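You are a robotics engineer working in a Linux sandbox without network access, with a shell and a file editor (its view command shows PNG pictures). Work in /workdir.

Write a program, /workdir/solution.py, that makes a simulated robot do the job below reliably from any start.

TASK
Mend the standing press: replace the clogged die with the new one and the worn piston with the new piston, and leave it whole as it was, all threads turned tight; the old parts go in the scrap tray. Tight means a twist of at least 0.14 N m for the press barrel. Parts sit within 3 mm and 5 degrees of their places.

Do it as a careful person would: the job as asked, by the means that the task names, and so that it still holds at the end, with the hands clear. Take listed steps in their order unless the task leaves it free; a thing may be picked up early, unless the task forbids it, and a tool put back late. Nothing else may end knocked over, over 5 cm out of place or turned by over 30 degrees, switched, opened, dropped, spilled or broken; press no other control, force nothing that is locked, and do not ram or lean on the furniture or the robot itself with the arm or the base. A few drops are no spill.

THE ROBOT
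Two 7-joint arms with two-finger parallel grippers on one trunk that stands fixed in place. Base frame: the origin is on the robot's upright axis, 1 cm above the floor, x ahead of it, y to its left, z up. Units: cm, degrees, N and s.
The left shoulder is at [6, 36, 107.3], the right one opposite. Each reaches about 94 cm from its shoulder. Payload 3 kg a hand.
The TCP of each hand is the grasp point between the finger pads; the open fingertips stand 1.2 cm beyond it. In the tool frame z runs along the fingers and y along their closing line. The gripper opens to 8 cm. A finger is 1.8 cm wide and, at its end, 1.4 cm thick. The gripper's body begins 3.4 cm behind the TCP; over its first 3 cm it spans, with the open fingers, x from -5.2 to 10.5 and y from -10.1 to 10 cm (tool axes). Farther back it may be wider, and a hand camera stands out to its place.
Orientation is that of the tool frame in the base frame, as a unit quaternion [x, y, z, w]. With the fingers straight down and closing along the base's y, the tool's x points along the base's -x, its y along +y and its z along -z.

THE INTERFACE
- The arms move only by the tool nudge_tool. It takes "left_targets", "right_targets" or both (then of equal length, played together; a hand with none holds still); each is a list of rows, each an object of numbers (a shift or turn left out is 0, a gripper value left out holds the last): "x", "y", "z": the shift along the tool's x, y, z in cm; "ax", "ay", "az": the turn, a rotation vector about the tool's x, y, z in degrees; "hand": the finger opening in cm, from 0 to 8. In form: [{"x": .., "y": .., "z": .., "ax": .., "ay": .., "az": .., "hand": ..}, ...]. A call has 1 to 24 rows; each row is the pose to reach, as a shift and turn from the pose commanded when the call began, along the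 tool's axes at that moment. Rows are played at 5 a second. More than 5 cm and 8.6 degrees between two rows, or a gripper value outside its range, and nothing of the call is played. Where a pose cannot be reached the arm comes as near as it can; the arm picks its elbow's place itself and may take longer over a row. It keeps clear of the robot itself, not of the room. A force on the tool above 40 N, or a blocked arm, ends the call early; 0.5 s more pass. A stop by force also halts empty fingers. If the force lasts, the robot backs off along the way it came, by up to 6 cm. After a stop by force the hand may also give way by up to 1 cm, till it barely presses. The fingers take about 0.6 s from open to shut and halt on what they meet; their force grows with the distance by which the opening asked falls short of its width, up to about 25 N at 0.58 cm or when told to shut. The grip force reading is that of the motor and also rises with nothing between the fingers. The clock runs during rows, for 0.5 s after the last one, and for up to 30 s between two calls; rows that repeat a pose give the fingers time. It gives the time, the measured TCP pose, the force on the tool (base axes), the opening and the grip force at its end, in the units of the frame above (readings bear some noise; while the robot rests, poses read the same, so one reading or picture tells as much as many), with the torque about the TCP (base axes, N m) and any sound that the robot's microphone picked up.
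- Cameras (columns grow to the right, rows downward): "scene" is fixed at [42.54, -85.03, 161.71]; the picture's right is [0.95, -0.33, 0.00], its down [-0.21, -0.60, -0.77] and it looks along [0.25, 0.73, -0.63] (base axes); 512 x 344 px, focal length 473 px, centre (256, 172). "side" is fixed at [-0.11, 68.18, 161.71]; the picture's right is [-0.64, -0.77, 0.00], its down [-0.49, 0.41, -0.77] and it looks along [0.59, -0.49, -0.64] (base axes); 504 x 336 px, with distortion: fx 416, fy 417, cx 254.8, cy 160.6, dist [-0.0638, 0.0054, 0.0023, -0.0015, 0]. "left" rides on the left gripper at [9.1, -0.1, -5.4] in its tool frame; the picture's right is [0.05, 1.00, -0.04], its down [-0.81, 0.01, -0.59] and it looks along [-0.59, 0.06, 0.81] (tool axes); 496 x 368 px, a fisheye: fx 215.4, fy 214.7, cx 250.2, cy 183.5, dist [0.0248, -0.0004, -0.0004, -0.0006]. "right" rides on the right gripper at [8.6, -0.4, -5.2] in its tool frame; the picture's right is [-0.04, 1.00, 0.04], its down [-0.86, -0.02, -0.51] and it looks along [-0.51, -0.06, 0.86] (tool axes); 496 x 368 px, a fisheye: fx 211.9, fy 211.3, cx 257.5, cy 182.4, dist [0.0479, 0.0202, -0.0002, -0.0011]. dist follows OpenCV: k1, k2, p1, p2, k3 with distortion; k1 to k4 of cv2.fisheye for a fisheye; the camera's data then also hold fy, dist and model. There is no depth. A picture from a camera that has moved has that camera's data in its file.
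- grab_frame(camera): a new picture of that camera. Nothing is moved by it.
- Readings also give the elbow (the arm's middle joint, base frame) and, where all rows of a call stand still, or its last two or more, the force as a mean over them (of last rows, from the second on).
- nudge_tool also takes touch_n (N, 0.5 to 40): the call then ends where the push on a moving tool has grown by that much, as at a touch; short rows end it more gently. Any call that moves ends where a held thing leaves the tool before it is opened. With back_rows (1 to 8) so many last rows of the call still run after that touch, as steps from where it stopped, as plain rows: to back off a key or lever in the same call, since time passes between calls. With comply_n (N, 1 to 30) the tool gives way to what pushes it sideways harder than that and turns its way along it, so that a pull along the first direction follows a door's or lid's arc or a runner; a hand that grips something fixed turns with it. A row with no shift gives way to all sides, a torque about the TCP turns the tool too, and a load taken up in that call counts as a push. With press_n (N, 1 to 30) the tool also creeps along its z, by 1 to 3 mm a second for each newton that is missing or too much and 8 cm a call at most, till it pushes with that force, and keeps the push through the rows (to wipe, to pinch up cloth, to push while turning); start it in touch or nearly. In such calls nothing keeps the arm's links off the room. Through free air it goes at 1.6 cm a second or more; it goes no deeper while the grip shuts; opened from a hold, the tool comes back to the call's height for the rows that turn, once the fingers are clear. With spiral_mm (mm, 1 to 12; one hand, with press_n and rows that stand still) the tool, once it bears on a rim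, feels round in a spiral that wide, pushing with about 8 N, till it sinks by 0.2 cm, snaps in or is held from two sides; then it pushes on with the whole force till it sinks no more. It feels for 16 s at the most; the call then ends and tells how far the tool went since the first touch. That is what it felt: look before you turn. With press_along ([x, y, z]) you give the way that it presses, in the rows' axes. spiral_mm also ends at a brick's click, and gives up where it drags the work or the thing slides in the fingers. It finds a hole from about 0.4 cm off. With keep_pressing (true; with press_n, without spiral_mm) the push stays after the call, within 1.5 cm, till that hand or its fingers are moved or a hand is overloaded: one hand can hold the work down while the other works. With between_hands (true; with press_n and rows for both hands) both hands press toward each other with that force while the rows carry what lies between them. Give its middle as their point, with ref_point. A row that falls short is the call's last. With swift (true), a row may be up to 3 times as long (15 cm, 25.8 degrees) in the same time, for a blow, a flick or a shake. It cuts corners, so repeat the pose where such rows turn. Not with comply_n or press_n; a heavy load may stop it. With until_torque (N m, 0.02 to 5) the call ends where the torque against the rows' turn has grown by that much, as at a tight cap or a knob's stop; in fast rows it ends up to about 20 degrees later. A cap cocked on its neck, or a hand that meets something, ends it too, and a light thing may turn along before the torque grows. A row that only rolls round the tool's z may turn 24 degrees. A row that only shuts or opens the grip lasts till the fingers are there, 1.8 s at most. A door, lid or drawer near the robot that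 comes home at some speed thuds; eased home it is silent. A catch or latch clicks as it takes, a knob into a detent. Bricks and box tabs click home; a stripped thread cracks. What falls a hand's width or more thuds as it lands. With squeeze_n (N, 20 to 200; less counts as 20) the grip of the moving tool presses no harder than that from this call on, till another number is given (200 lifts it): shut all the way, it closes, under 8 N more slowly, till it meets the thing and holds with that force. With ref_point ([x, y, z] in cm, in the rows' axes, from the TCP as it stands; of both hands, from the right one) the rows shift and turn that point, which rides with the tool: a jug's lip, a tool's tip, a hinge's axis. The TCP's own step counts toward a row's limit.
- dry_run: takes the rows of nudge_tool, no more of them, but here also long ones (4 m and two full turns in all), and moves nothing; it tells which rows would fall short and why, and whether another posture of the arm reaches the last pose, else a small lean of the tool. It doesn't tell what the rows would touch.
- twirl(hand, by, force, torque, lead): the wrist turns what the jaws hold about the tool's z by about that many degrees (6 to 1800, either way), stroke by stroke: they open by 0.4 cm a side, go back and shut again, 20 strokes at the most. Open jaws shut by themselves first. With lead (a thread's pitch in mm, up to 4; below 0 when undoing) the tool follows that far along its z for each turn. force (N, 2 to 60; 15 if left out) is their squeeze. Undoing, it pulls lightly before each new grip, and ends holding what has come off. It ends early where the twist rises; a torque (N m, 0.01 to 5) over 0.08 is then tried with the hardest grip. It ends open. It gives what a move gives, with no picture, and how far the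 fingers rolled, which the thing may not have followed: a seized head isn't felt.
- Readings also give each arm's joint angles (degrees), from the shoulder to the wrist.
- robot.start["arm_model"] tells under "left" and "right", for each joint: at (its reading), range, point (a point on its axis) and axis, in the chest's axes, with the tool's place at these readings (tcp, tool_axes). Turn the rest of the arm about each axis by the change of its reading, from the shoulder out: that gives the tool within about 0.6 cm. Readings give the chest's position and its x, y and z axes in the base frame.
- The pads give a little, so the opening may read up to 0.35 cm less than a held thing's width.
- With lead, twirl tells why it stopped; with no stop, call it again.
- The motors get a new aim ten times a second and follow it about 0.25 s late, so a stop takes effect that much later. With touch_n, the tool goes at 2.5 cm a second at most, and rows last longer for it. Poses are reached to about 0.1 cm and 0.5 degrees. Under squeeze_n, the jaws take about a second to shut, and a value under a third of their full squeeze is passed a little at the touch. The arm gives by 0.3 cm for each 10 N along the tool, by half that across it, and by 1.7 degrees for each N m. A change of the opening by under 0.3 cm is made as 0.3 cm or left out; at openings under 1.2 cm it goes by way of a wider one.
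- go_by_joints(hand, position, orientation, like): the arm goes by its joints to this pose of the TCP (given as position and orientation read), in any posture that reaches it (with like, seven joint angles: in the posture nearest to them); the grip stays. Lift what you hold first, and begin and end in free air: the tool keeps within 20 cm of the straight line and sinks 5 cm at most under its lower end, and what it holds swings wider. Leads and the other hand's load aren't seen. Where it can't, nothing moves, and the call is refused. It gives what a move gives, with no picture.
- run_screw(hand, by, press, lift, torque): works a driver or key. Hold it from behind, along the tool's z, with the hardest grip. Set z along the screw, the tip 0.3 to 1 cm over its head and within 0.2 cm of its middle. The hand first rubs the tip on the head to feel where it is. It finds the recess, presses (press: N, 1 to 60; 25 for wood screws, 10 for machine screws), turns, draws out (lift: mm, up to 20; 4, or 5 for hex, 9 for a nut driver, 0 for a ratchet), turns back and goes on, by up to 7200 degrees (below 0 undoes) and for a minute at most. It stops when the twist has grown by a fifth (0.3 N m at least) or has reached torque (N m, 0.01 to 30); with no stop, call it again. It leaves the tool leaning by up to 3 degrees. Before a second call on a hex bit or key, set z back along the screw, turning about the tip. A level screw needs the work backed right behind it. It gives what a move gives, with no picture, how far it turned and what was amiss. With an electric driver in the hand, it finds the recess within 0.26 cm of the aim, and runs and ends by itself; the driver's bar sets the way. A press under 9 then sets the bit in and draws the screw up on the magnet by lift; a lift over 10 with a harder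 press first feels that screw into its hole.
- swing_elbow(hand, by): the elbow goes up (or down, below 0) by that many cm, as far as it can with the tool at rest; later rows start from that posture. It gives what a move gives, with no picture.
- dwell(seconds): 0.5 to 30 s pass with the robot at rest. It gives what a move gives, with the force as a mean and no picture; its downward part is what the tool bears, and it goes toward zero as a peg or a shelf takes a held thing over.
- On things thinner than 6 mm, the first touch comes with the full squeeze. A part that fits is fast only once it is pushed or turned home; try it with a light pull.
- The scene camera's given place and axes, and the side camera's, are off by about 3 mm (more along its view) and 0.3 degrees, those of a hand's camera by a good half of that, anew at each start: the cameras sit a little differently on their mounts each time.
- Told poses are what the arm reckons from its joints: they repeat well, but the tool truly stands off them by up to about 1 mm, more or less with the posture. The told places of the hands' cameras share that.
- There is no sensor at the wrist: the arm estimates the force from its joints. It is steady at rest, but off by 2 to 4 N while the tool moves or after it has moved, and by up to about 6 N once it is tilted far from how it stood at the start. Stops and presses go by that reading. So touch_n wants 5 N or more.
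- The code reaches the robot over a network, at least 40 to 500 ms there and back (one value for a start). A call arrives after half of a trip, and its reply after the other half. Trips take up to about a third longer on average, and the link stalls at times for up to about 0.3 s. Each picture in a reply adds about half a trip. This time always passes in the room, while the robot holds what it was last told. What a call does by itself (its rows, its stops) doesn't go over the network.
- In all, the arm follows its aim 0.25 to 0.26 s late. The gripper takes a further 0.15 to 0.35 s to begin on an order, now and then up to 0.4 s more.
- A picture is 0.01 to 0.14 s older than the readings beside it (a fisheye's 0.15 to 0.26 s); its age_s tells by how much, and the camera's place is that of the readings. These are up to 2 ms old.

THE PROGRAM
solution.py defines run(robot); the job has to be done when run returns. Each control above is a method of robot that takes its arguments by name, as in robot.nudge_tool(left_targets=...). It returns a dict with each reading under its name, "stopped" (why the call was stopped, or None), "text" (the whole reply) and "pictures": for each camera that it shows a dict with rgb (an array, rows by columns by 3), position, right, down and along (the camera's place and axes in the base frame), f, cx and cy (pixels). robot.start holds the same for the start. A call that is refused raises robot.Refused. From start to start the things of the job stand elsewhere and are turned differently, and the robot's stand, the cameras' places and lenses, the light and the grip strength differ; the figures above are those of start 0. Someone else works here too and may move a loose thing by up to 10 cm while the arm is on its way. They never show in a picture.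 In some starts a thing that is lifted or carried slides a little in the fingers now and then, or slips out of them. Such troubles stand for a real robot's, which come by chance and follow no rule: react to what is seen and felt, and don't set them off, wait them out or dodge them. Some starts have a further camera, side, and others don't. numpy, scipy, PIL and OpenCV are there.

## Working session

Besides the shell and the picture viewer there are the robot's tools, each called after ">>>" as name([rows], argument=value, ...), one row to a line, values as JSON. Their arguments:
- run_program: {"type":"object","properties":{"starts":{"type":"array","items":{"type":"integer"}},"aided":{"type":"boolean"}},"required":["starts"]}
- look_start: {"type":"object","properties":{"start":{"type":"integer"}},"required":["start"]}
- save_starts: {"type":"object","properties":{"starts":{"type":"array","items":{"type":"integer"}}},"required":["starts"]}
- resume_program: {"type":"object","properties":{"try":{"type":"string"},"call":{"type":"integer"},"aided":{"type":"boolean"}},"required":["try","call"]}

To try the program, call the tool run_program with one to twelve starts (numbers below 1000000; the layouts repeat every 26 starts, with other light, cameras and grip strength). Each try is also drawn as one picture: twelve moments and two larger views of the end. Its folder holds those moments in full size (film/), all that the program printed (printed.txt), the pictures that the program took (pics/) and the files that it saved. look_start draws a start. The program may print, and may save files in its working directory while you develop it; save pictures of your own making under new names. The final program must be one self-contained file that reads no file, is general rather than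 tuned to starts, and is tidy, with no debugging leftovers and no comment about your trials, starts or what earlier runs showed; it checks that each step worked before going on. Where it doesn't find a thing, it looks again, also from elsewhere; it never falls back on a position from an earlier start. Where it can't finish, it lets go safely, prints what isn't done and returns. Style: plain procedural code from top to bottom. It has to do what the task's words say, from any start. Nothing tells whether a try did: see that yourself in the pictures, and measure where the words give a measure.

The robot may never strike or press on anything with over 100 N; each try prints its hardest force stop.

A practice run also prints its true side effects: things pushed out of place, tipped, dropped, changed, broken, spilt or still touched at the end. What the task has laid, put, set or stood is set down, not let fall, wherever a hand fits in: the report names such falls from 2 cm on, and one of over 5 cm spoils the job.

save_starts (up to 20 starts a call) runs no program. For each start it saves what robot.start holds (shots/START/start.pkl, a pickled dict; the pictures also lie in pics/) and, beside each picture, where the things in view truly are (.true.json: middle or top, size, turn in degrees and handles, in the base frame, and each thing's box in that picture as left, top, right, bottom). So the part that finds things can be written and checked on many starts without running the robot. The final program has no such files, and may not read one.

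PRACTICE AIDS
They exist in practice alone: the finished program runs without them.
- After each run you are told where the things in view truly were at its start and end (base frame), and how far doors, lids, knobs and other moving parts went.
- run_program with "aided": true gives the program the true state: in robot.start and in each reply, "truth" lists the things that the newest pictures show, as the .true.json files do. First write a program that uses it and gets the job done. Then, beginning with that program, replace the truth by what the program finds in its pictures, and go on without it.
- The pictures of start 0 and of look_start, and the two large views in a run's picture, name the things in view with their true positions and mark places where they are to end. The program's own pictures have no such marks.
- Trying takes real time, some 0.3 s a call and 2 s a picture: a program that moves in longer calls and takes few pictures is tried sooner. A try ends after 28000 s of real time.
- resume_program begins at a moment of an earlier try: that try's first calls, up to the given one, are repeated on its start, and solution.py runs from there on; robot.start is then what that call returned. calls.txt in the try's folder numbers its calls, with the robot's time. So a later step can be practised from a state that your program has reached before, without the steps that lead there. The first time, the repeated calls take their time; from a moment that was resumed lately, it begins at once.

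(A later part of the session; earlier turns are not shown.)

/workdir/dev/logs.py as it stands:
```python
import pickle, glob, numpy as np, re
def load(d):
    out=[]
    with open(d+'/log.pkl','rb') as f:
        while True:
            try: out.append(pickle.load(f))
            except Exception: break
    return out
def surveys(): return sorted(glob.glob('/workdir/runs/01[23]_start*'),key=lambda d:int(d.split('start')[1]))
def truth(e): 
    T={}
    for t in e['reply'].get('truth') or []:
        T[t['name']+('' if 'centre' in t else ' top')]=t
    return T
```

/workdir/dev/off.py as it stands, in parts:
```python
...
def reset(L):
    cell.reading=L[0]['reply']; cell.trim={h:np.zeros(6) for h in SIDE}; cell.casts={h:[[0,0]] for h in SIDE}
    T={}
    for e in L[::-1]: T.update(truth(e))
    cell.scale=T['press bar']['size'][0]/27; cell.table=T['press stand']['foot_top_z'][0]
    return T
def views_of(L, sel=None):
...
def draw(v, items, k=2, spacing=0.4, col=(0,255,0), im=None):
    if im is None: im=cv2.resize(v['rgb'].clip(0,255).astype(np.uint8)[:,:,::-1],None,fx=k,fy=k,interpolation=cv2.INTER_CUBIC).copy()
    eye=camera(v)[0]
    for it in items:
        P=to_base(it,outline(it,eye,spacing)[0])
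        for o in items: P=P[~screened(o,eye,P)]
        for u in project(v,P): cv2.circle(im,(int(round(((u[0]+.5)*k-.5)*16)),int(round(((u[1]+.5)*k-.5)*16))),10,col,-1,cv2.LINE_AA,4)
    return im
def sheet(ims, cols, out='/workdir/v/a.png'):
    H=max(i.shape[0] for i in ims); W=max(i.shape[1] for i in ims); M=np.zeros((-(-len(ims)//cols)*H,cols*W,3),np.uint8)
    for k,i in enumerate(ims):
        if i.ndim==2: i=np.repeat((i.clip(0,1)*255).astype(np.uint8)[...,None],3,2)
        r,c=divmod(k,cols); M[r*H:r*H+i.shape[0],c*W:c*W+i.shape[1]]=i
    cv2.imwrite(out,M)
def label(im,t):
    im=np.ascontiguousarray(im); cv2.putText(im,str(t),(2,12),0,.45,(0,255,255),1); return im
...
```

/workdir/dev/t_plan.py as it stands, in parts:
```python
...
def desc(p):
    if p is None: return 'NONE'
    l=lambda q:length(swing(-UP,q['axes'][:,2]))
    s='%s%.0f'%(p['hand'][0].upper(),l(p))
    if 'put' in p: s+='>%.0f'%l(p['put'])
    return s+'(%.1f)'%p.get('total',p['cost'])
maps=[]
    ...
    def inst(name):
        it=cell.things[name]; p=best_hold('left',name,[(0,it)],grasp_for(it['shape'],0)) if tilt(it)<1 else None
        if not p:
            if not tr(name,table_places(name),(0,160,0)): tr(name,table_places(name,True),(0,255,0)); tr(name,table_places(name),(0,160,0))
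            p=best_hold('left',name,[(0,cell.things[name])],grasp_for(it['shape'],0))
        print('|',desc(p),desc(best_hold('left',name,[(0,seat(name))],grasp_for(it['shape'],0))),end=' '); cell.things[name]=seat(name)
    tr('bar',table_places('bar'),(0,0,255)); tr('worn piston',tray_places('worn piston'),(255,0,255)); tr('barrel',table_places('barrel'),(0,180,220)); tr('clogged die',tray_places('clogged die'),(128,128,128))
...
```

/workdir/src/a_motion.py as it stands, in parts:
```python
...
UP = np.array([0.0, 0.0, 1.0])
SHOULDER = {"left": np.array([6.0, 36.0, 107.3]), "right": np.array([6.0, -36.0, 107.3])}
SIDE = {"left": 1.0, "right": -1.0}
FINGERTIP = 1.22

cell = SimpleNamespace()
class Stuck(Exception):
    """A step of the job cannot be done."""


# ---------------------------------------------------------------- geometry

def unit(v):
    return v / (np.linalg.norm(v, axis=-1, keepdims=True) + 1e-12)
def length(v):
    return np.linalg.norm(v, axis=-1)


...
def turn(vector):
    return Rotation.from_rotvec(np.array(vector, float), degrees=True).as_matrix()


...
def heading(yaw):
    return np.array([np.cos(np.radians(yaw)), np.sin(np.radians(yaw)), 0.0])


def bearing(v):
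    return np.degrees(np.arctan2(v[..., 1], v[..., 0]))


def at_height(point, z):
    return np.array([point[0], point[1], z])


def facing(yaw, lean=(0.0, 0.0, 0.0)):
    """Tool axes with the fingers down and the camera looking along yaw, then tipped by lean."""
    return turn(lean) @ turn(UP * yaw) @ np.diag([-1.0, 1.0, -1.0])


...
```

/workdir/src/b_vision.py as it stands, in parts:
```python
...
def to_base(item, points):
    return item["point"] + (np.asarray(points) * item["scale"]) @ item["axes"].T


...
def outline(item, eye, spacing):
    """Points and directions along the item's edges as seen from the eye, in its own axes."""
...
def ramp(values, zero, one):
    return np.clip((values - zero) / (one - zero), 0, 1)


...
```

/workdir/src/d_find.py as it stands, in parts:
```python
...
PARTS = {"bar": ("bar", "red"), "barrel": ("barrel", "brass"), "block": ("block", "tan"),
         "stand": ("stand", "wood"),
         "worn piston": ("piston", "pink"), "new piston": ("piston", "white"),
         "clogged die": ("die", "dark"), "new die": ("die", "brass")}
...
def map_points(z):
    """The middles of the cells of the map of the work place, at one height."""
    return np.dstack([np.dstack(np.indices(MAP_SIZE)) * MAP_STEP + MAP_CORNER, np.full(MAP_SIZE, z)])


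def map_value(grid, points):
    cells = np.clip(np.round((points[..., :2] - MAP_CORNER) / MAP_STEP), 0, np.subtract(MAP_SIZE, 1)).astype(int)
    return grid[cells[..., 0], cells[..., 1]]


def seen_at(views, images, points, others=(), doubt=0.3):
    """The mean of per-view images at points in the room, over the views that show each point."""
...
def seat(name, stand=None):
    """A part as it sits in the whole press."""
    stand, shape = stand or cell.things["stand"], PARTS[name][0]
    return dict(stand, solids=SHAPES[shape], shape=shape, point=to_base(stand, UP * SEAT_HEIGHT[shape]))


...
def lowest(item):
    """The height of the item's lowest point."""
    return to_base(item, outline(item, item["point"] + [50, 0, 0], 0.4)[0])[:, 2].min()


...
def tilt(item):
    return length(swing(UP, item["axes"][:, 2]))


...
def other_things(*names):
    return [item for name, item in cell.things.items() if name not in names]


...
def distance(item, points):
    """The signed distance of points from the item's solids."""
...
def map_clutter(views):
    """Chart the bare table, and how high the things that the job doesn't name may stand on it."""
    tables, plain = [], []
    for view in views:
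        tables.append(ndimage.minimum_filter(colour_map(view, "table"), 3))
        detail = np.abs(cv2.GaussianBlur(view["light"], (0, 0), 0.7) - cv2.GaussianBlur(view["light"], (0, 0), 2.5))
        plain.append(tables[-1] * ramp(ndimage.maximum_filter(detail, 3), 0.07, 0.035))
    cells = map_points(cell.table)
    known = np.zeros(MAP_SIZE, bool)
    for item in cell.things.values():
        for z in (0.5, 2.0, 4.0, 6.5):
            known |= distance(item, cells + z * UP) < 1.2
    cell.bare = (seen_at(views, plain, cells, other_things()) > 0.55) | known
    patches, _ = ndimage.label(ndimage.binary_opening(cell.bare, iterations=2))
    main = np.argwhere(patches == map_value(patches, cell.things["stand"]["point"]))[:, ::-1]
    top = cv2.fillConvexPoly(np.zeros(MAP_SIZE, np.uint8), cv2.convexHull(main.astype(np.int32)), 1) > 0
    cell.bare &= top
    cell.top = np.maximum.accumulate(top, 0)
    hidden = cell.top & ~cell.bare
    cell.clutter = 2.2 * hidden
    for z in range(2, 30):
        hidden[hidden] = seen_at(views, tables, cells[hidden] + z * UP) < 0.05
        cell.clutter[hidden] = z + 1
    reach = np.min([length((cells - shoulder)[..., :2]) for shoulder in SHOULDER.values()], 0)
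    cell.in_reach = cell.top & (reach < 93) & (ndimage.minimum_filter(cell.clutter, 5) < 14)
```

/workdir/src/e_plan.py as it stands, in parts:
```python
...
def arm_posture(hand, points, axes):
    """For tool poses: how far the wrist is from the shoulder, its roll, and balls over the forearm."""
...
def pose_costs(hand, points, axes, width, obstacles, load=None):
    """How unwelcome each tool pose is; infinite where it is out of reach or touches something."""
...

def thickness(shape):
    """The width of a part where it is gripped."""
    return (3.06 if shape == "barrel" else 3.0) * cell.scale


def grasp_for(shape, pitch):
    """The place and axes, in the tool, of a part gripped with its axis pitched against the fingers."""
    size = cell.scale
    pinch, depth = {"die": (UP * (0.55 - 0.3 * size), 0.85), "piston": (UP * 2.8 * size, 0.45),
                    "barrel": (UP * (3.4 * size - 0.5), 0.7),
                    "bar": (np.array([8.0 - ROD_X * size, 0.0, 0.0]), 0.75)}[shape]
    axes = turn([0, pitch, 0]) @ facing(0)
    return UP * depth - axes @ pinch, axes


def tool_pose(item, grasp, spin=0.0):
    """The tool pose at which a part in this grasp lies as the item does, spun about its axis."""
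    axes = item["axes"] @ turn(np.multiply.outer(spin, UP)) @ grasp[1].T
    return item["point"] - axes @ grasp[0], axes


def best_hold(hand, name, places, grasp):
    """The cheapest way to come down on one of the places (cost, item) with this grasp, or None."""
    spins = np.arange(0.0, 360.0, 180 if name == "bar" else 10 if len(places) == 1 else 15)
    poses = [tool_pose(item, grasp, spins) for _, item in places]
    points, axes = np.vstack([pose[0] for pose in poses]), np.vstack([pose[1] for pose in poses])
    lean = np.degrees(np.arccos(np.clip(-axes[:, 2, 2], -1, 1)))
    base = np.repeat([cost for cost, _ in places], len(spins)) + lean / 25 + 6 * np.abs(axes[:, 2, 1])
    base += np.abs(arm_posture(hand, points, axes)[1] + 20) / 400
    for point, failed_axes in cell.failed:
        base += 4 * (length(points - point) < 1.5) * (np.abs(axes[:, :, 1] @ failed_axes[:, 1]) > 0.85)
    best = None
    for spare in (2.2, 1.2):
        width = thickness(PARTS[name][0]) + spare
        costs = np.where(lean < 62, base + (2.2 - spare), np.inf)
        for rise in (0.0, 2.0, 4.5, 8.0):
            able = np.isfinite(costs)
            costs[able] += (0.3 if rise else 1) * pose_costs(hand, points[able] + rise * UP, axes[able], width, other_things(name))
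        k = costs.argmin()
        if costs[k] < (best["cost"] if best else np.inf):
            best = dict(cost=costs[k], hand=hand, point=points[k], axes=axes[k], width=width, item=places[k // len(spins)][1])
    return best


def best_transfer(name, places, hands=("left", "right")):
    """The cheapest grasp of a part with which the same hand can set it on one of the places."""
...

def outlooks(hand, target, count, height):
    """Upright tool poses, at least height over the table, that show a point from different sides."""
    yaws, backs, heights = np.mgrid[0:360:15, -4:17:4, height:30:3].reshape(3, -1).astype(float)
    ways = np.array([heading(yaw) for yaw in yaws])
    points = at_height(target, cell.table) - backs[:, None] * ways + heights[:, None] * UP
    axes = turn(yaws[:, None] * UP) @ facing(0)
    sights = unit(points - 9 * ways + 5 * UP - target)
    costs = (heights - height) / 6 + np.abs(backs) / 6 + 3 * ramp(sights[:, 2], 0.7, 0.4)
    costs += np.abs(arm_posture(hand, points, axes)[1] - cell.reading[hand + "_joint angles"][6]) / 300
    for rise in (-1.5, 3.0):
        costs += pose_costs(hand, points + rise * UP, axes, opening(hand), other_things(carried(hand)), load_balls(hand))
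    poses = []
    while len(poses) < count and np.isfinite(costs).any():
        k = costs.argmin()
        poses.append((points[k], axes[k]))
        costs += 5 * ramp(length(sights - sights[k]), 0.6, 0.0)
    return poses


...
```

```bash
cd /workdir && cat > dev/t_tray.py <<'E'
exec(open('dev/off.py').read())
ims=[]
for d in surveys()[:24:4]:
    L=load(d); T=reset(L); V=views_of(L,[4]); cell.__dict__.update(pickle.load(open('dev/cell%s.pkl'%d[-2:],'rb')))
    tr=cell.things['tray']; print(d[-2:],tr['point'],tr['solids'][0][2],T.get('scrap tray',{}).get('size'),T['scrap tray top'])
    ims.append(draw(V[0],[tr],1,.8))
sheet(ims,3)
E
python dev/t_tray.py
```

```text
26 [ 71.5 -14.   73. ] [7.   6.   0.25] [13.5, 14.9, 3.0] {'name': 'scrap tray', 'top': [71.0, -13.9, 73.5], 'size': [12.1, 13.4], 'yaw': -90.0}
30 [ 78.  -21.   73.5] [6.5  7.   0.25] [14.0, 14.4, 2.8] {'name': 'scrap tray', 'top': [77.8, -21.0, 73.9], 'size': [12.5, 12.9], 'yaw': -99.0}
34 [80.5 -7.5 74.4] [7.5  7.   0.25] [13.3, 15.1, 3.0] {'name': 'scrap tray', 'top': [79.9, -7.3, 74.9], 'size': [11.8, 13.6], 'yaw': -89.0}
38 [ 73.5 -23.   73.1] [5.5  6.   0.25] [12.3, 13.6, 2.9] {'name': 'scrap tray', 'top': [73.1, -23.0, 73.5], 'size': [11.0, 12.3], 'yaw': -93.0}
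43 [82.  -5.5 73.9] [6.5  6.5  0.25] [13.9, 14.9, 2.6] {'name': 'scrap tray', 'top': [82.3, -5.4, 74.2], 'size': [12.4, 13.4], 'yaw': -72.0}
47 [ 74.5 -10.   73.2] [6.5  6.5  0.25] [13.9, 13.9, 2.6] {'name': 'scrap tray', 'top': [74.2, -10.1, 73.6], 'size': [12.4, 12.5], 'yaw': -74.0}
```

View /workdir/v/a.png

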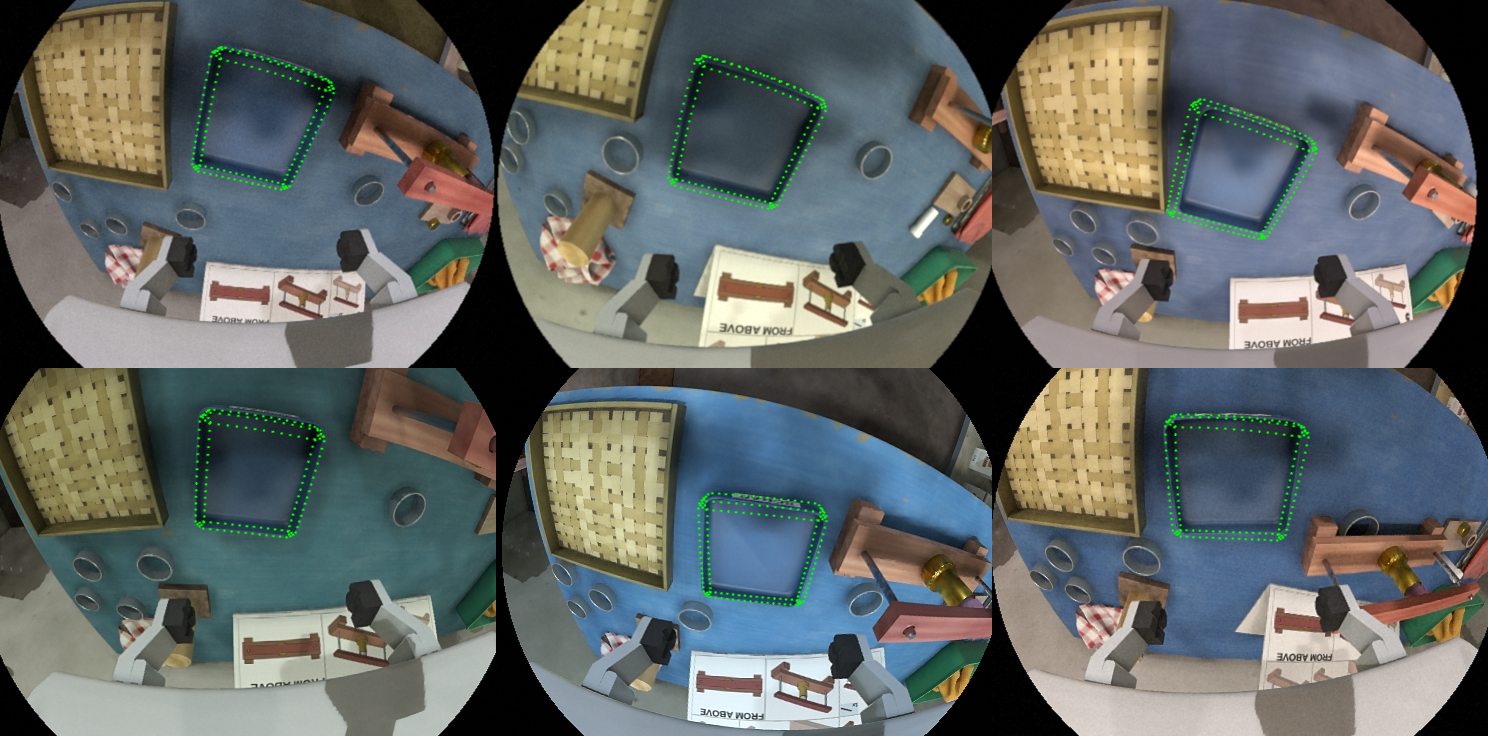

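```bash
cd /workdir && python - <<'E'
s=open('src/e_plan.py').read()
a=s.index('def grasp_for'); b=s.index('def outlooks')
new='''def grasp_for(shape, pitch):
    """The place and axes, in the tool, of a part gripped with its axis pitched against the fingers."""
    size = cell.scale
    pinch, depth = {"die": (UP * (0.55 - 0.3 * size), 0.85), "piston": (UP * 2.8 * size, 0.45),
                    "barrel": (UP * (3.4 * size - 0.45), 0.75),
                    "bar": (np.array([8.0 - ROD_X * size, 0.0, 0.0]), 0.75)}[shape]
    axes = turn([0, pitch, 0]) @ facing(0)
    return UP * depth - axes @ pinch, axes


def holds(hand, name, places, grasp, spare=1.5):
    """The cheapest way to come down on each of the places (cost, item) with this grasp, best first."""
    if not places:
        return []
    spins = turn(np.arange(0.0, 360.0, 180 if name == "bar" else 10 if len(places) == 1 else 20)[:, None] * UP)
    axes = (np.array([item["axes"] for _, item in places])[:, None] @ spins @ grasp[1].T).reshape(-1, 3, 3)
    points = np.repeat([item["point"] for _, item in places], len(spins), 0) - axes @ grasp[0]
    lean = np.degrees(np.arccos(np.clip(-axes[:, 2, 2], -1, 1)))
    costs = np.repeat([cost for cost, _ in places], len(spins)) + np.where(lean < 62, lean / 25, np.inf)
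    costs += 6 * np.abs(axes[:, 2, 1]) + np.abs(arm_posture(hand, points, axes)[1] + 20) / 400
    for point, failed_axes in cell.failed:
        costs += 4 * (length(points - point) < 1.5) * (np.abs(axes[:, :, 1] @ failed_axes[:, 1]) > 0.85)
    width = thickness(PARTS[name][0]) + spare
    for rise in (0.0, 2.0, 4.5, 8.0):
        able = np.isfinite(costs)
        costs[able] += (0.3 if rise else 1) * pose_costs(hand, points[able] + rise * UP, axes[able], width, other_things(name))
    best = costs.reshape(len(places), -1).argmin(1) + np.arange(len(places)) * len(spins)
    return [dict(cost=costs[k], hand=hand, point=points[k], axes=axes[k], width=width, grasp=grasp,
                 item=places[k // len(spins)][1]) for k in best[np.argsort(costs[best])] if np.isfinite(costs[k])]


def picks(name, hands, pitches):
    """The ways to take hold of a part where it lies, best first."""
    item, found = cell.things[name], []
    for hand in hands:
        for pitch in pitches:
            ways = [hold for spare in (2.2, 1.1) for hold in holds(
                hand, name, [(0.3 * (hand != WORKER) + 2.2 - spare, item)], grasp_for(item["shape"], pitch), spare)]
            found += sorted(ways, key=lambda hold: hold["cost"])[:1]
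    return sorted(found, key=lambda hold: hold["cost"])


def best_transfer(name, places):
    """The cheapest hold of a part with which the same hand can set it on one of the places, or None."""
    pitches = [pitch for pitch in range(-180, 180, 10) if places and abs(abs(pitch) - tilt(cell.things[name])) < 55
               and abs(abs(pitch) - tilt(places[0][1])) < 55]
    best, least = None, np.inf
    for pick in picks(name, SIDE, pitches):
        hopeful = [place for place in places if pick["cost"] + place[0] < least]
        for put in holds(pick["hand"], name, hopeful, pick["grasp"])[:1]:
            if pick["cost"] + put["cost"] < least:
                best, least = dict(pick, put=put), pick["cost"] + put["cost"]
    return best


def resting(item, axes, points, floor):
    """Copies of the item with these axes that rest on a floor over each of the points."""
    item = dict(item, axes=axes)
    z = floor + item["point"][2] - lowest(item)
    return [dict(item, point=at_height(point, z)) for point in points]


def table_places(name, lying=False, user=WORKER):
    """Bare spots of the table, as (cost, item), from which the user can take the part up again."""
    item, cells = cell.things[name], map_points(cell.table)
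    room = ndimage.distance_transform_edt(cell.bare) * MAP_STEP
    for other in other_things(name):
        gap = distance(other, cells + UP * (3.5 if other["shape"] == "stand" else 1.0))
        room = np.minimum(room, gap - (0 if other["shape"] in ("tray", "block", "bar") else 1.2))
    edge = ndimage.distance_transform_edt(cell.top) * MAP_STEP
    base = 2 * ramp(edge, 10, 3) + length(cells - cell.things["stand"]["point"]) / 25
    cells, base = cells[::4, ::4][base[::4, ::4] < 3.5], base[::4, ::4][base[::4, ::4] < 3.5]
    if name == "bar":
        ways, half = [turn(UP * yaw) @ cell.things["stand"]["axes"] for yaw in range(0, 180, 10)], 12.5
    elif lying:
        ways, half = [turn(UP * yaw) @ turn([0, 88, 0]) for yaw in range(90, 271, 30)], 3.0
    else:
        ways, half = [np.eye(3)], 0.0
    places = []
    for axes in ways:
        way = axes[:, 2 if lying else 0] * cell.scale
        least = np.min([map_value(room, cells + t * way) for t in np.linspace(-half, half, 15)], 0)
        free = least > (2.8 if name == "barrel" else 2.1)
        places += zip((base + 3 * ramp(least, 5.5, 2.1) ** 2)[free], resting(item, axes, cells[free], cell.table))
    places = sorted(places, key=lambda place: place[0])[:4000 if name == "bar" else 250 * len(ways)]
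    usable = holds(user, name, places, grasp_for(item["shape"], 40 * lying))
    return [(0.6 * hold["cost"], hold["item"]) for hold in usable[:150]]


def tray_places(name, lying=False):
    """Free spots on the scrap tray's floor, as (cost, item). Corners leave room for the next part."""
    tray, places = cell.things["tray"], []
    spots = np.mgrid[-1:1.1:0.5, -1:1.1:0.5, 0:1].reshape(3, -1).T
    points = to_base(tray, spots * (tray["solids"][0][2] - (4.8 if lying else 3.2)))
    for axes in [turn(UP * yaw) @ turn([0, 88, 0]) for yaw in range(0, 360, 45)] if lying else [np.eye(3)]:
        for spot, place in zip(spots, resting(cell.things[name], axes, points, cell.table + 0.45)):
            rim = to_base(place, outline(place, place["point"] + [50, 0, 0], 0.8)[0])
            gap = min(distance(other, rim).min() for other in other_things(name, "tray"))
            if gap > 0.6:
                places.append((1.5 * (name == "worn piston") * (1 - np.abs(spot[:2]).min()) + 2 * ramp(gap, 2.5, 0.6), place))
    return places


'''
open('src/e_plan.py','w').write(s[:a]+new+s[b:])
s=open('src/a_motion.py').read()
s=s.replace('FINGERTIP = 1.22','WORKER = "left"\nFINGERTIP = 1.22')
s=s.replace('''    """A step of the job cannot be done."""
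''','''    """A step of the job cannot be done."""


class Mishap(Exception):
    """One try at a step went wrong."""
''')
open('src/a_motion.py','w').write(s)
s=open('dev/t_plan.py').read()
s=s.replace("p.get('total',p['cost'])","(p['cost']+p.get('put',dict(cost=0))['cost'])")
s=s.replace("best_hold('left',name,[(0,it)],grasp_for(it['shape'],0))","(picks(name,['left'],[0])+[None])[0]").replace("best_hold('left',name,[(0,cell.things[name])],grasp_for(it['shape'],0))","(picks(name,['left'],[0])+[None])[0]").replace("best_hold('left',name,[(0,seat(name))],grasp_for(it['shape'],0))","(holds('left',name,[(0,seat(name))],grasp_for(it['shape'],0))+[None])[0]")
open('dev/t_plan.py','w').write(s)
E
timeout 570 python dev/t_plan.py 26 28 29 30 33 35 36 37 39 43 46 48
```

```text
26 bar L0>0(4.5) worn p L10>10(0.8) barrel L10>10(1.7) clogge R10>10(1.9) | L0(0.6) L0(5.1) | L0(0.1) L0(2.5) | L0(1.3) L0(1.2) | L0(2.0) L0(0.1) 2s
28 bar L0>0(3.2) worn p R0>0(0.8) barrel L0>0(0.5) clogge NONE | L0(0.4) L0(0.2) | L0(0.0) L0(0.0) new pi NONE new pi L4>2(4.1) new pi L48>40(5.7) | L0(0.1) L0(0.0) | L0(1.4) L0(0.1) 4s
29 bar L0>0(3.5) worn p R0>0(0.3) barrel L0>0(0.5) clogge R0>0(1.1) | L0(0.3) L0(0.2) | L0(0.0) L0(0.0) | L0(0.0) L0(0.0) | L0(1.5) L0(0.1) 2s
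30 bar L0>0(4.3) worn p R10>10(1.1) barrel L0>0(0.4) clogge R10>10(1.8) new di L10>10(8.0) | L0(0.4) L0(0.2) | L0(0.0) L0(0.0) new pi NONE new pi NONE new pi NONE | NONE L0(0.0) | L0(1.6) L0(0.1) 4s
33 bar L0>0(9.5) worn p R0>0(0.3) barrel L0>0(1.0) clogge R0>0(2.4) | L0(2.6) L0(0.2) | L0(0.0) L0(0.0) | L0(0.0) L0(0.0) | L0(4.2) L0(0.1) 2s
35 bar NONE worn p R0>0(0.4) barrel NONE clogge NONE | L0(6.4) NONE barrel NONE barrel NONE barrel NONE | NONE NONE new pi L10>10(1.9) | L0(0.0) L0(0.4) | L0(0.1) L0(0.1) 3s
36 bar L0>0(3.6) worn p L0>0(1.2) barrel L0>0(0.7) clogge R20>20(5.6) | L0(0.5) L0(0.2) | L0(0.0) L0(0.0) new pi NONE new pi L2>2(5.1) new pi L48>40(5.3) | L0(0.0) L0(0.0) | L0(1.5) L0(0.1) 4s
37 bar L0>0(8.3) worn p R20>20(2.6) barrel L10>10(1.7) clogge NONE | L0(0.9) L0(5.0) | L0(0.1) L0(1.5) | L0(0.0) L0(0.3) | L0(3.7) L0(0.1) 2s
39 bar R10>10(6.9) worn p R0>0(0.3) barrel L0>0(0.6) clogge R10>10(2.2) | L0(4.0) L0(0.2) | L0(0.0) L0(0.0) | L0(0.0) L0(0.0) bar NONE bar NONE bar NONE | NONE L0(0.1) 3s
43 bar NONE worn p R20>20(3.7) barrel NONE clogge NONE | L0(0.5) NONE barrel NONE barrel NONE barrel NONE | NONE NONE new pi NONE new pi L3>2(8.4) new pi L48>40(10.7) | L0(0.0) L0(0.3) | L0(0.1) L0(0.1) 4s
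46 bar L10>10(11.2) worn p R20>20(2.0) barrel L0>0(0.4) clogge R20>20(5.5) new di L30>30(8.2) | L0(0.5) L0(0.2) | L0(0.0) L0(0.0) new pi NONE new pi L7>8(8.6) new pi L48>40(6.0) | L0(0.0) L0(0.0) | L0(7.9) L0(0.1) 4s
48 bar NONE worn p R0>0(0.4) barrel NONE clogge NONE new di L10>10(3.9) | L0(0.4) NONE barrel NONE barrel NONE barrel NONE | NONE NONE new pi NONE new pi L23>22(6.3) new pi L48>40(5.0) | L0(0.1) L0(0.2) | L0(0.1) L0(0.1) 4s
```

```bash
cd /workdir && cat > dev/t_dbg.py <<'E'
exec(open('dev/off.py').read())
maps=[]
for n in (35,43,48,26,39,30):
    cell.__dict__.update(pickle.load(open('dev/cell%d.pkl'%n,'rb'))); cell.failed=[]; cell.held=None
    pk=picks('bar',SIDE,[0,10,-10]); pl=table_places('bar'); pr=table_places('bar',user='right')
    print(n,[(p['hand'][0],round(p['cost'],1)) for p in pk],len(pl),len(pr),[round(p[0],1) for p in pl[:3]],[round(p[0],1) for p in pr[:3]])
    m=cv2.applyColorMap((np.sqrt(cell.clutter/30)*255).astype(np.uint8),cv2.COLORMAP_JET); m[cell.bare]=255; c=map_points(cell.table)
    for it in cell.things.values():
        for z in (.3,1,1.8,4): m[distance(it,c+z*UP)<0]=0
    for h,col in (('left',(255,0,255)),('right',(0,160,0))): m[np.abs(length((c-SHOULDER[h])[...,:2])-78.5)<.25]=col
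    maps.append(label(cv2.resize(m[20:150,40:260][::-1,::-1],None,fx=2.2,fy=2.2,interpolation=0),n))
print(cell.things['new piston'])
sheet(maps,3)
E
python dev/t_dbg.py
```

```text
35 [('l', np.float64(0.1)), ('r', np.float64(0.4)), ('l', np.float64(0.5)), ('l', np.float64(0.7)), ('r', np.float64(0.7)), ('r', np.float64(0.9))] 0 0 [] []
43 [('l', np.float64(0.1)), ('l', np.float64(0.5)), ('l', np.float64(0.6))] 0 0 [] []
48 [('l', np.float64(0.1)), ('r', np.float64(0.4)), ('l', np.float64(0.5)), ('l', np.float64(0.6)), ('r', np.float64(0.8)), ('r', np.float64(0.9))] 0 0 [] []
26 [('l', np.float64(0.1)), ('r', np.float64(0.4)), ('l', np.float64(0.6)), ('l', np.float64(0.7)), ('r', np.float64(0.9)), ('r', np.float64(1.0))] 33 0 [np.float64(2.4), np.float64(2.8), np.float64(2.9)] []
39 [('l', np.float64(0.1)), ('r', np.float64(0.4)), ('l', np.float64(0.5)), ('l', np.float64(0.6)), ('r', np.float64(0.8)), ('r', np.float64(0.9))] 2 2 [np.float64(4.0), np.float64(4.6)] [np.float64(2.8), np.float64(3.6)]
30 [('l', np.float64(0.1)), ('r', np.float64(0.4)), ('l', np.float64(0.5)), ('l', np.float64(0.6)), ('r', np.float64(0.8))] 5 5 [np.float64(2.6), np.float64(3.0), np.float64(3.3)] [np.float64(2.5), np.float64(2.5), np.float64(2.9)]
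{'solids': [('cylinder', array([ 0.  ,  0.  , -0.68]), array([1.19, 1.19, 2.83])), ('cylinder', array([0.  , 0.  , 2.83]), array([1.5 , 1.5 , 0.68]))], 'shape': 'piston', 'point': array([87.27, 18.5 , 74.88]), 'axes': array([[ 0.06,  0.3 ,  0.95],
       [-0.02,  0.95, -0.3 ],
       [-1.  ,  0.  ,  0.07]]), 'scale': 0.9814814814814815}
```

View /workdir/v/a.png

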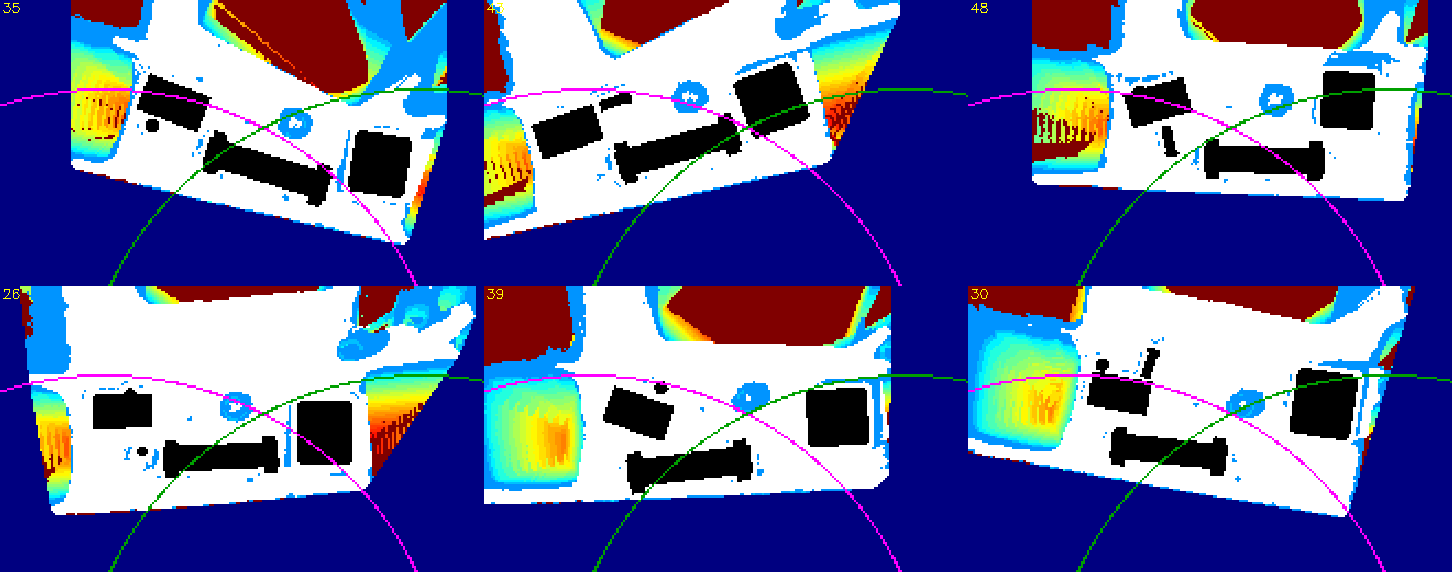

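```bash
cd /workdir && python - <<'E'
import re
s=open('src/e_plan.py').read()
a=s.index('def thickness'); b=s.index('def holds')
s=s[:a]+'''def grasp_for(shape, pitch, stem=False):
    """A part gripped with its axis pitched against the fingers: its place and axes in the tool, and its width."""
    size = cell.scale
    pinch, depth, width = {"die": (UP * (0.55 - 0.3 * size), 0.85, 3.0),
                           "piston": (UP * -1.5, 0.45, 2.38) if stem else (UP * 2.8 * size, 0.45, 3.0),
                           "barrel": (UP * (3.4 * size - 0.45), 0.75, 3.06),
                           "bar": (np.array([8.0 - ROD_X * size, 0.0, 0.0]), 0.75, 3.0)}[shape]
    axes = turn([0, pitch, 0]) @ facing(0)
    return UP * depth - axes @ pinch, axes, width * size


'''+s[b:]
s=s.replace("width = thickness(PARTS[name][0]) + spare","width = grasp[2] + spare")
s=s.replace('''def picks(name, hands, pitches):''','''def picks(name, hands, grasps):''').replace('''        for pitch in pitches:
            ways = [hold for spare in (2.2, 1.1) for hold in holds(
                hand, name, [(0.3 * (hand != WORKER) + 2.2 - spare, item)], grasp_for(item["shape"], pitch), spare)]
''','''        for grasp in grasps:
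            ways = [hold for spare in (2.2, 1.1)
                    for hold in holds(hand, name, [(0.3 * (hand != WORKER) + 2.2 - spare, item)], grasp, spare)]
''')
s=s.replace('''    pitches = [pitch for pitch in range(-180, 180, 10) if places and abs(abs(pitch) - tilt(cell.things[name])) < 55
               and abs(abs(pitch) - tilt(places[0][1])) < 55]
    best, least = None, np.inf
    for pick in picks(name, SIDE, pitches):''','''    if not places:
        return None
    shape, tilts = PARTS[name][0], np.array([tilt(cell.things[name]), tilt(places[0][1])])
    stems = (False, True) if shape == "piston" and tilts.min() > 45 else (False,)
    grasps = [grasp_for(shape, pitch, stem) for pitch in range(-180, 180, 10) for stem in stems
              if np.abs(abs(pitch) - tilts).max() < 55]
    best, least = None, np.inf
    for pick in picks(name, SIDE, grasps):''')
a=s.index('def tray_places'); b=s.index('def outlooks')
s=s[:a]+'''def tray_places(name, lying=False):
    """Free spots on the scrap tray's floor, as (cost, item). The tall piston goes to the back."""
    tray, places = cell.things["tray"], []
    spots = np.mgrid[-1:1.1:0.5, -1:1.1:0.5, 0:1].reshape(3, -1).T
    points = to_base(tray, spots * (tray["solids"][0][2] - (4.8 if lying else 3.2)))
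    outward = bearing(min((tray["point"] - shoulder for shoulder in SHOULDER.values()), key=length))
    if name == "clogged die":
        ways, base = [turn(heading(outward - 90) * tip) for tip in (0, 12, 24)], np.zeros(len(points))
    else:
        ways = [turn(UP * yaw) @ turn([0, 88, 0]) for yaw in range(0, 360, 45)] if lying else [np.eye(3)]
        base = 3 - 0.4 * (points - tray["point"]) @ heading(outward) - np.abs(spots[:, :2]).min(1)
    for axes in ways:
        for cost, place in zip(base, resting(cell.things[name], axes, points, cell.table + 0.45)):
            rim = to_base(place, outline(place, place["point"] + [50, 0, 0], 0.8)[0])
            gap = min(distance(other, rim).min() for other in other_things(name, "tray"))
            if gap > 0.6:
                places.append((cost + 2 * ramp(gap, 2.5, 0.6), place))
    return places


'''+s[b:]
open('src/e_plan.py','w').write(s)
s=open('src/d_find.py').read()
s=s.replace('''    cell.bare = (seen_at(views, plain, cells, other_things()) > 0.55) | known
''','''    marked = (seen_at(views, plain, cells, other_things()) < 0.55) & ~known
    cell.bare = ~ndimage.binary_opening(ndimage.binary_closing(marked) | marked, np.ones((4, 4)))
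''')
open('src/d_find.py','w').write(s)
s=open('dev/t_plan.py').read()
s=s.replace("['left'],[0])","['left'],[grasp_for(it['shape'],0)])")
open('dev/t_plan.py','w').write(s)
E
cat > dev/t_remap.py <<'E'
exec(open('dev/off.py').read())
for d in surveys():
    L=load(d); T=reset(L); V=views_of(L,range(12)); f='dev/cell%s.pkl'%d[-2:]; cell.__dict__.update(pickle.load(open(f,'rb')))
    map_clutter(V[2:4]+V[5:12]); pickle.dump(cell.__dict__,open(f,'wb'))
E
python dev/t_remap.py; timeout 400 python dev/t_plan.py | sed 's/|[^|]*| L0([0-9.]*) L0([0-9.]*)/|/' | cut -c1-200
```

```text
26 bar L0>0(4.0) worn p R10>10(1.5) barrel L10>10(1.6) clogge R10>2(1.4) | | L0(1.3) L0(1.2) | L0(1.6) L0(0.1) 3s
27 bar L0>0(5.2) worn p R0>0(0.7) barrel L0>0(1.1) clogge R0>12(1.8) | | L0(0.0) L0(0.0) | L0(1.5) L0(0.2) 2s
28 bar L0>0(3.0) worn p R20>20(3.6) barrel L0>0(0.3) clogge R0>24(1.4) | new pi NONE new pi L4>2(3.3) new pi L48>40(4.8) | L0(0.1) L0(0.0) | L0(1.4) L0(0.1) 5s
29 bar L0>0(3.5) worn p R0>0(0.9) barrel L0>0(0.5) clogge R0>0(1.2) | | L0(0.0) L0(0.0) | L0(1.5) L0(0.1) 3s
30 bar L0>0(3.9) worn p R10>10(1.2) barrel L0>0(0.3) clogge R10>3(1.7) new di L10>10(7.8) | new pi NONE new pi L14>12(8.5) new pi R48>40(6.6) | L0(0.2) L0(0.0) | L0(1.6) L0(0.1) 4s
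31 bar L0>0(8.8) worn p R0>0(1.0) barrel L0>0(1.2) clogge R0>0(1.0) | | L0(0.0) L0(0.0) | L0(3.4) L0(0.1) 2s
32 bar L0>0(3.9) worn p R10>10(1.8) barrel L0>0(0.4) clogge R0>12(1.0) | | L0(0.0) L0(0.0) | L0(1.5) L0(0.1) 2s
33 bar L0>0(6.2) worn p R0>0(1.0) barrel L0>0(0.9) clogge R0>12(2.1) | | L0(0.0) L0(0.0) | L0(2.9) L0(0.1) 2s
34 bar L0>0(3.3) worn p R30>30(3.6) barrel L0>0(1.0) clogge L20>20(4.4) | | L0(1.4) L0(0.0) | L0(1.7) L0(0.1) 2s
35 bar NONE worn p R0>0(0.8) barrel NONE clogge NONE | L0(6.4) NONE barrel NONE barrel NONE barrel NONE | | L0(0.1) L0(0.1) 3s
36 bar L0>0(3.6) worn p L20>20(2.6) barrel L0>0(0.7) clogge L0>12(2.4) | new pi NONE new pi L2>2(3.9) new pi L48>40(5.1) | L0(0.0) L0(0.0) | L0(1.5) L0(0.1) 4s
37 bar L0>0(5.4) worn p R20>20(6.1) barrel L10>10(1.6) clogge NONE | | L0(0.0) L0(0.3) | L0(3.2) L0(0.1) 2s
38 bar L0>0(3.1) worn p R0>0(1.0) barrel L10>10(1.9) clogge R0>0(2.2) new di L10>10(6.4) | | L0(0.0) L0(0.4) | L0(1.5) L0(0.1) 3s
39 bar R0>0(5.0) worn p R0>0(1.0) barrel L0>0(0.3) clogge R0>0(1.4) | | L0(0.0) L0(0.0) | L0(2.2) L0(0.1) 2s
41 bar L0>0(5.1) worn p R0>0(0.8) barrel L0>0(0.3) clogge R0>0(1.2) | | L0(0.0) L0(0.0) | L0(1.5) L0(0.1) 2s
42 bar L0>0(3.9) worn p R10>10(1.3) barrel L0>0(0.8) clogge R0>12(1.5) | | L0(0.0) L0(0.0) | L0(1.6) L0(0.1) 2s
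43 bar L0>0(6.5) worn p R30>30(3.6) barrel L0>0(0.7) clogge R20>20(2.8) | new pi NONE new pi L3>2(6.2) new pi L38>50(8.0) | L0(0.0) L0(0.0) | L0(3.0) L0(0.1) 4s
44 bar L0>0(3.1) worn p R20>20(2.8) barrel L0>0(0.5) clogge R0>0(1.0) | | L0(0.0) L0(0.0) | L0(1.5) L0(0.1) 2s
45 bar L0>0(7.8) worn p R0>0(0.5) barrel L0>0(0.6) clogge R0>0(1.1) | | L0(1.5) L0(0.0) | L0(2.9) L0(0.2) 2s
46 bar L10>10(11.2) worn p R20>20(2.6) barrel L0>0(0.4) clogge R20>9(5.4) new di L30>30(6.6) | new pi NONE new pi L7>8(4.1) new pi L48>40(4.7) | L0(0.0) L0(0.0) | L0(7.9) L0(0.1) 5s
47 bar L0>0(5.4) worn p L20>20(2.4) barrel L0>0(0.2) clogge L0>24(1.6) | | L0(0.0) L0(0.0) | L0(2.1) L0(0.1) 2s
48 bar NONE worn p R10>10(2.4) barrel NONE clogge NONE new di L10>10(3.5) | L0(0.4) NONE barrel NONE barrel NONE barrel NONE | | L0(0.1) L0(0.1) 4s
49 bar L10>10(3.6) worn p R0>0(0.9) barrel L10>10(1.1) clogge R0>24(2.9) | | L0(0.0) L0(0.1) | L0(1.3) L0(5.4) 3s
51 bar L0>0(3.0) worn p L10>10(1.8) barrel L0>0(0.7) clogge L0>12(1.9) | | L0(0.0) L0(0.0) | L0(1.5) L0(0.1) 3s
```

View /workdir/v/a.png

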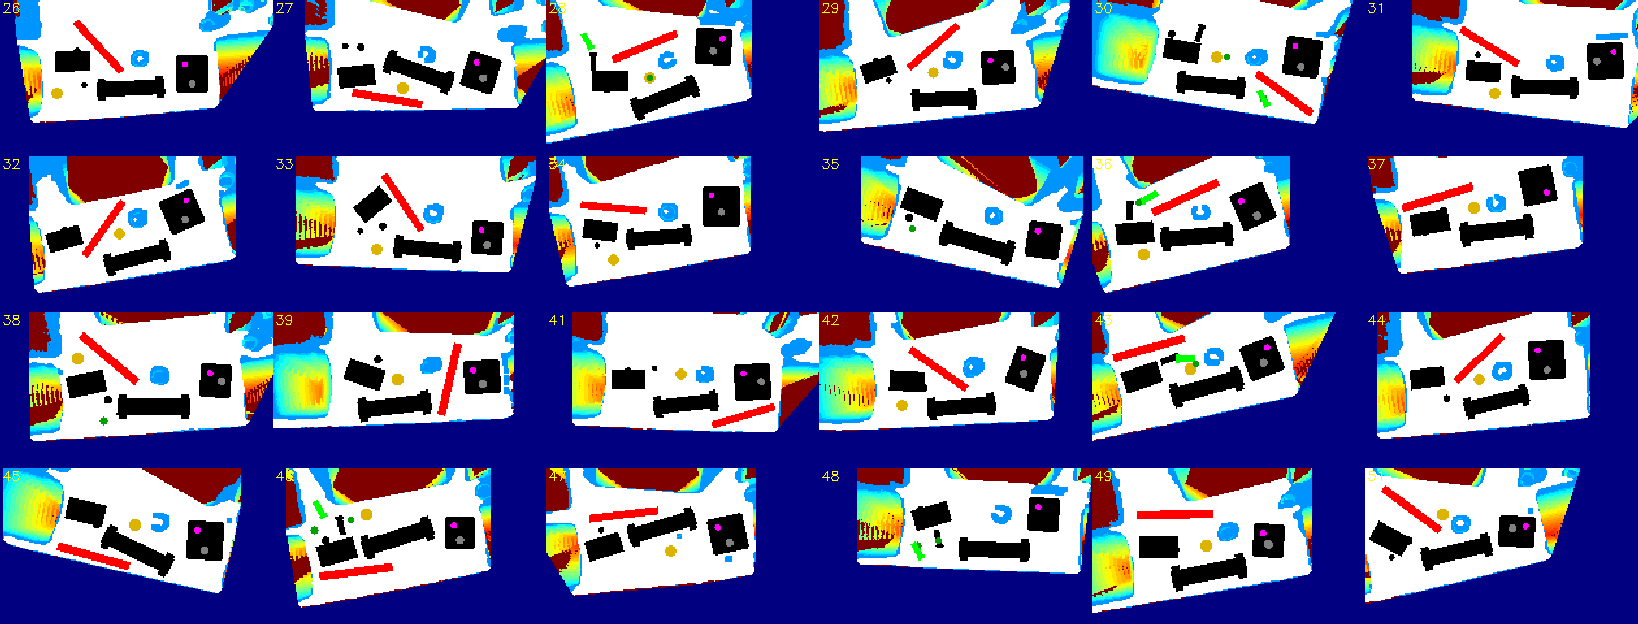

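```bash
cd /workdir && cat > dev/t_dbg.py <<'E'
exec(open('dev/off.py').read())
_h=holds
def holds(hand,name,places,grasp,spare=1.5):
    r=_h(hand,name,places,grasp,spare)
    if name=='bar':
        P=[(round(c,1),it['point'][:2].tolist(),round(bearing(it['axes'][:,0]))) for c,it in places if it['point'][0]<82]
        print(len(places),len(r),len(P),P[:8])
    return r
for n in (35,48):
    cell.__dict__.update(pickle.load(open('dev/cell%d.pkl'%n,'rb'))); cell.failed=[]; cell.held=None
    table_places('bar')
    c=map_points(0)
    for y in range(10,56,5): 
        col=cell.bare[:,int((y+70)*2)]; x=c[:,0,0][col]; print(y,x.min() if len(x) else None, (x[np.r_[np.diff(x)>.6,True]][0]) if len(x) else None,end=' | ')
    print()
L=load([d for d in surveys() if d.endswith('35')][0]); reset(L); V=views_of(L,[9,10,11]); sheet([draw(v,[],1) for v in V],3)
E
python dev/t_dbg.py
```

```text
80 0 0 []
10 59.0 96.0 | 15 60.0 116.5 | 20 61.0 119.5 | 25 62.5 104.0 | 30 63.5 80.5 | 35 65.0 68.5 | 40 66.0 68.0 | 45 None None | 50 None None | 55 None None | 
129 0 12 [(np.float64(3.1), [76.0, -36.0], 169), (np.float64(3.6), [78.0, -36.0], 169), (np.float64(4.1), [74.0, -34.0], 159), (np.float64(4.2), [76.0, -36.0], 179), (np.float64(4.2), [78.0, -36.0], 159), (np.float64(4.4), [80.0, -36.0], 169), (np.float64(4.9), [76.0, -36.0], 159), (np.float64(4.9), [74.0, -36.0], 179)]
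10 61.5 96.0 | 15 62.0 114.0 | 20 62.0 119.5 | 25 62.5 94.0 | 30 62.5 66.0 | 35 63.0 65.0 | 40 63.0 65.0 | 45 64.0 64.5 | 50 None None | 55 None None | 
```

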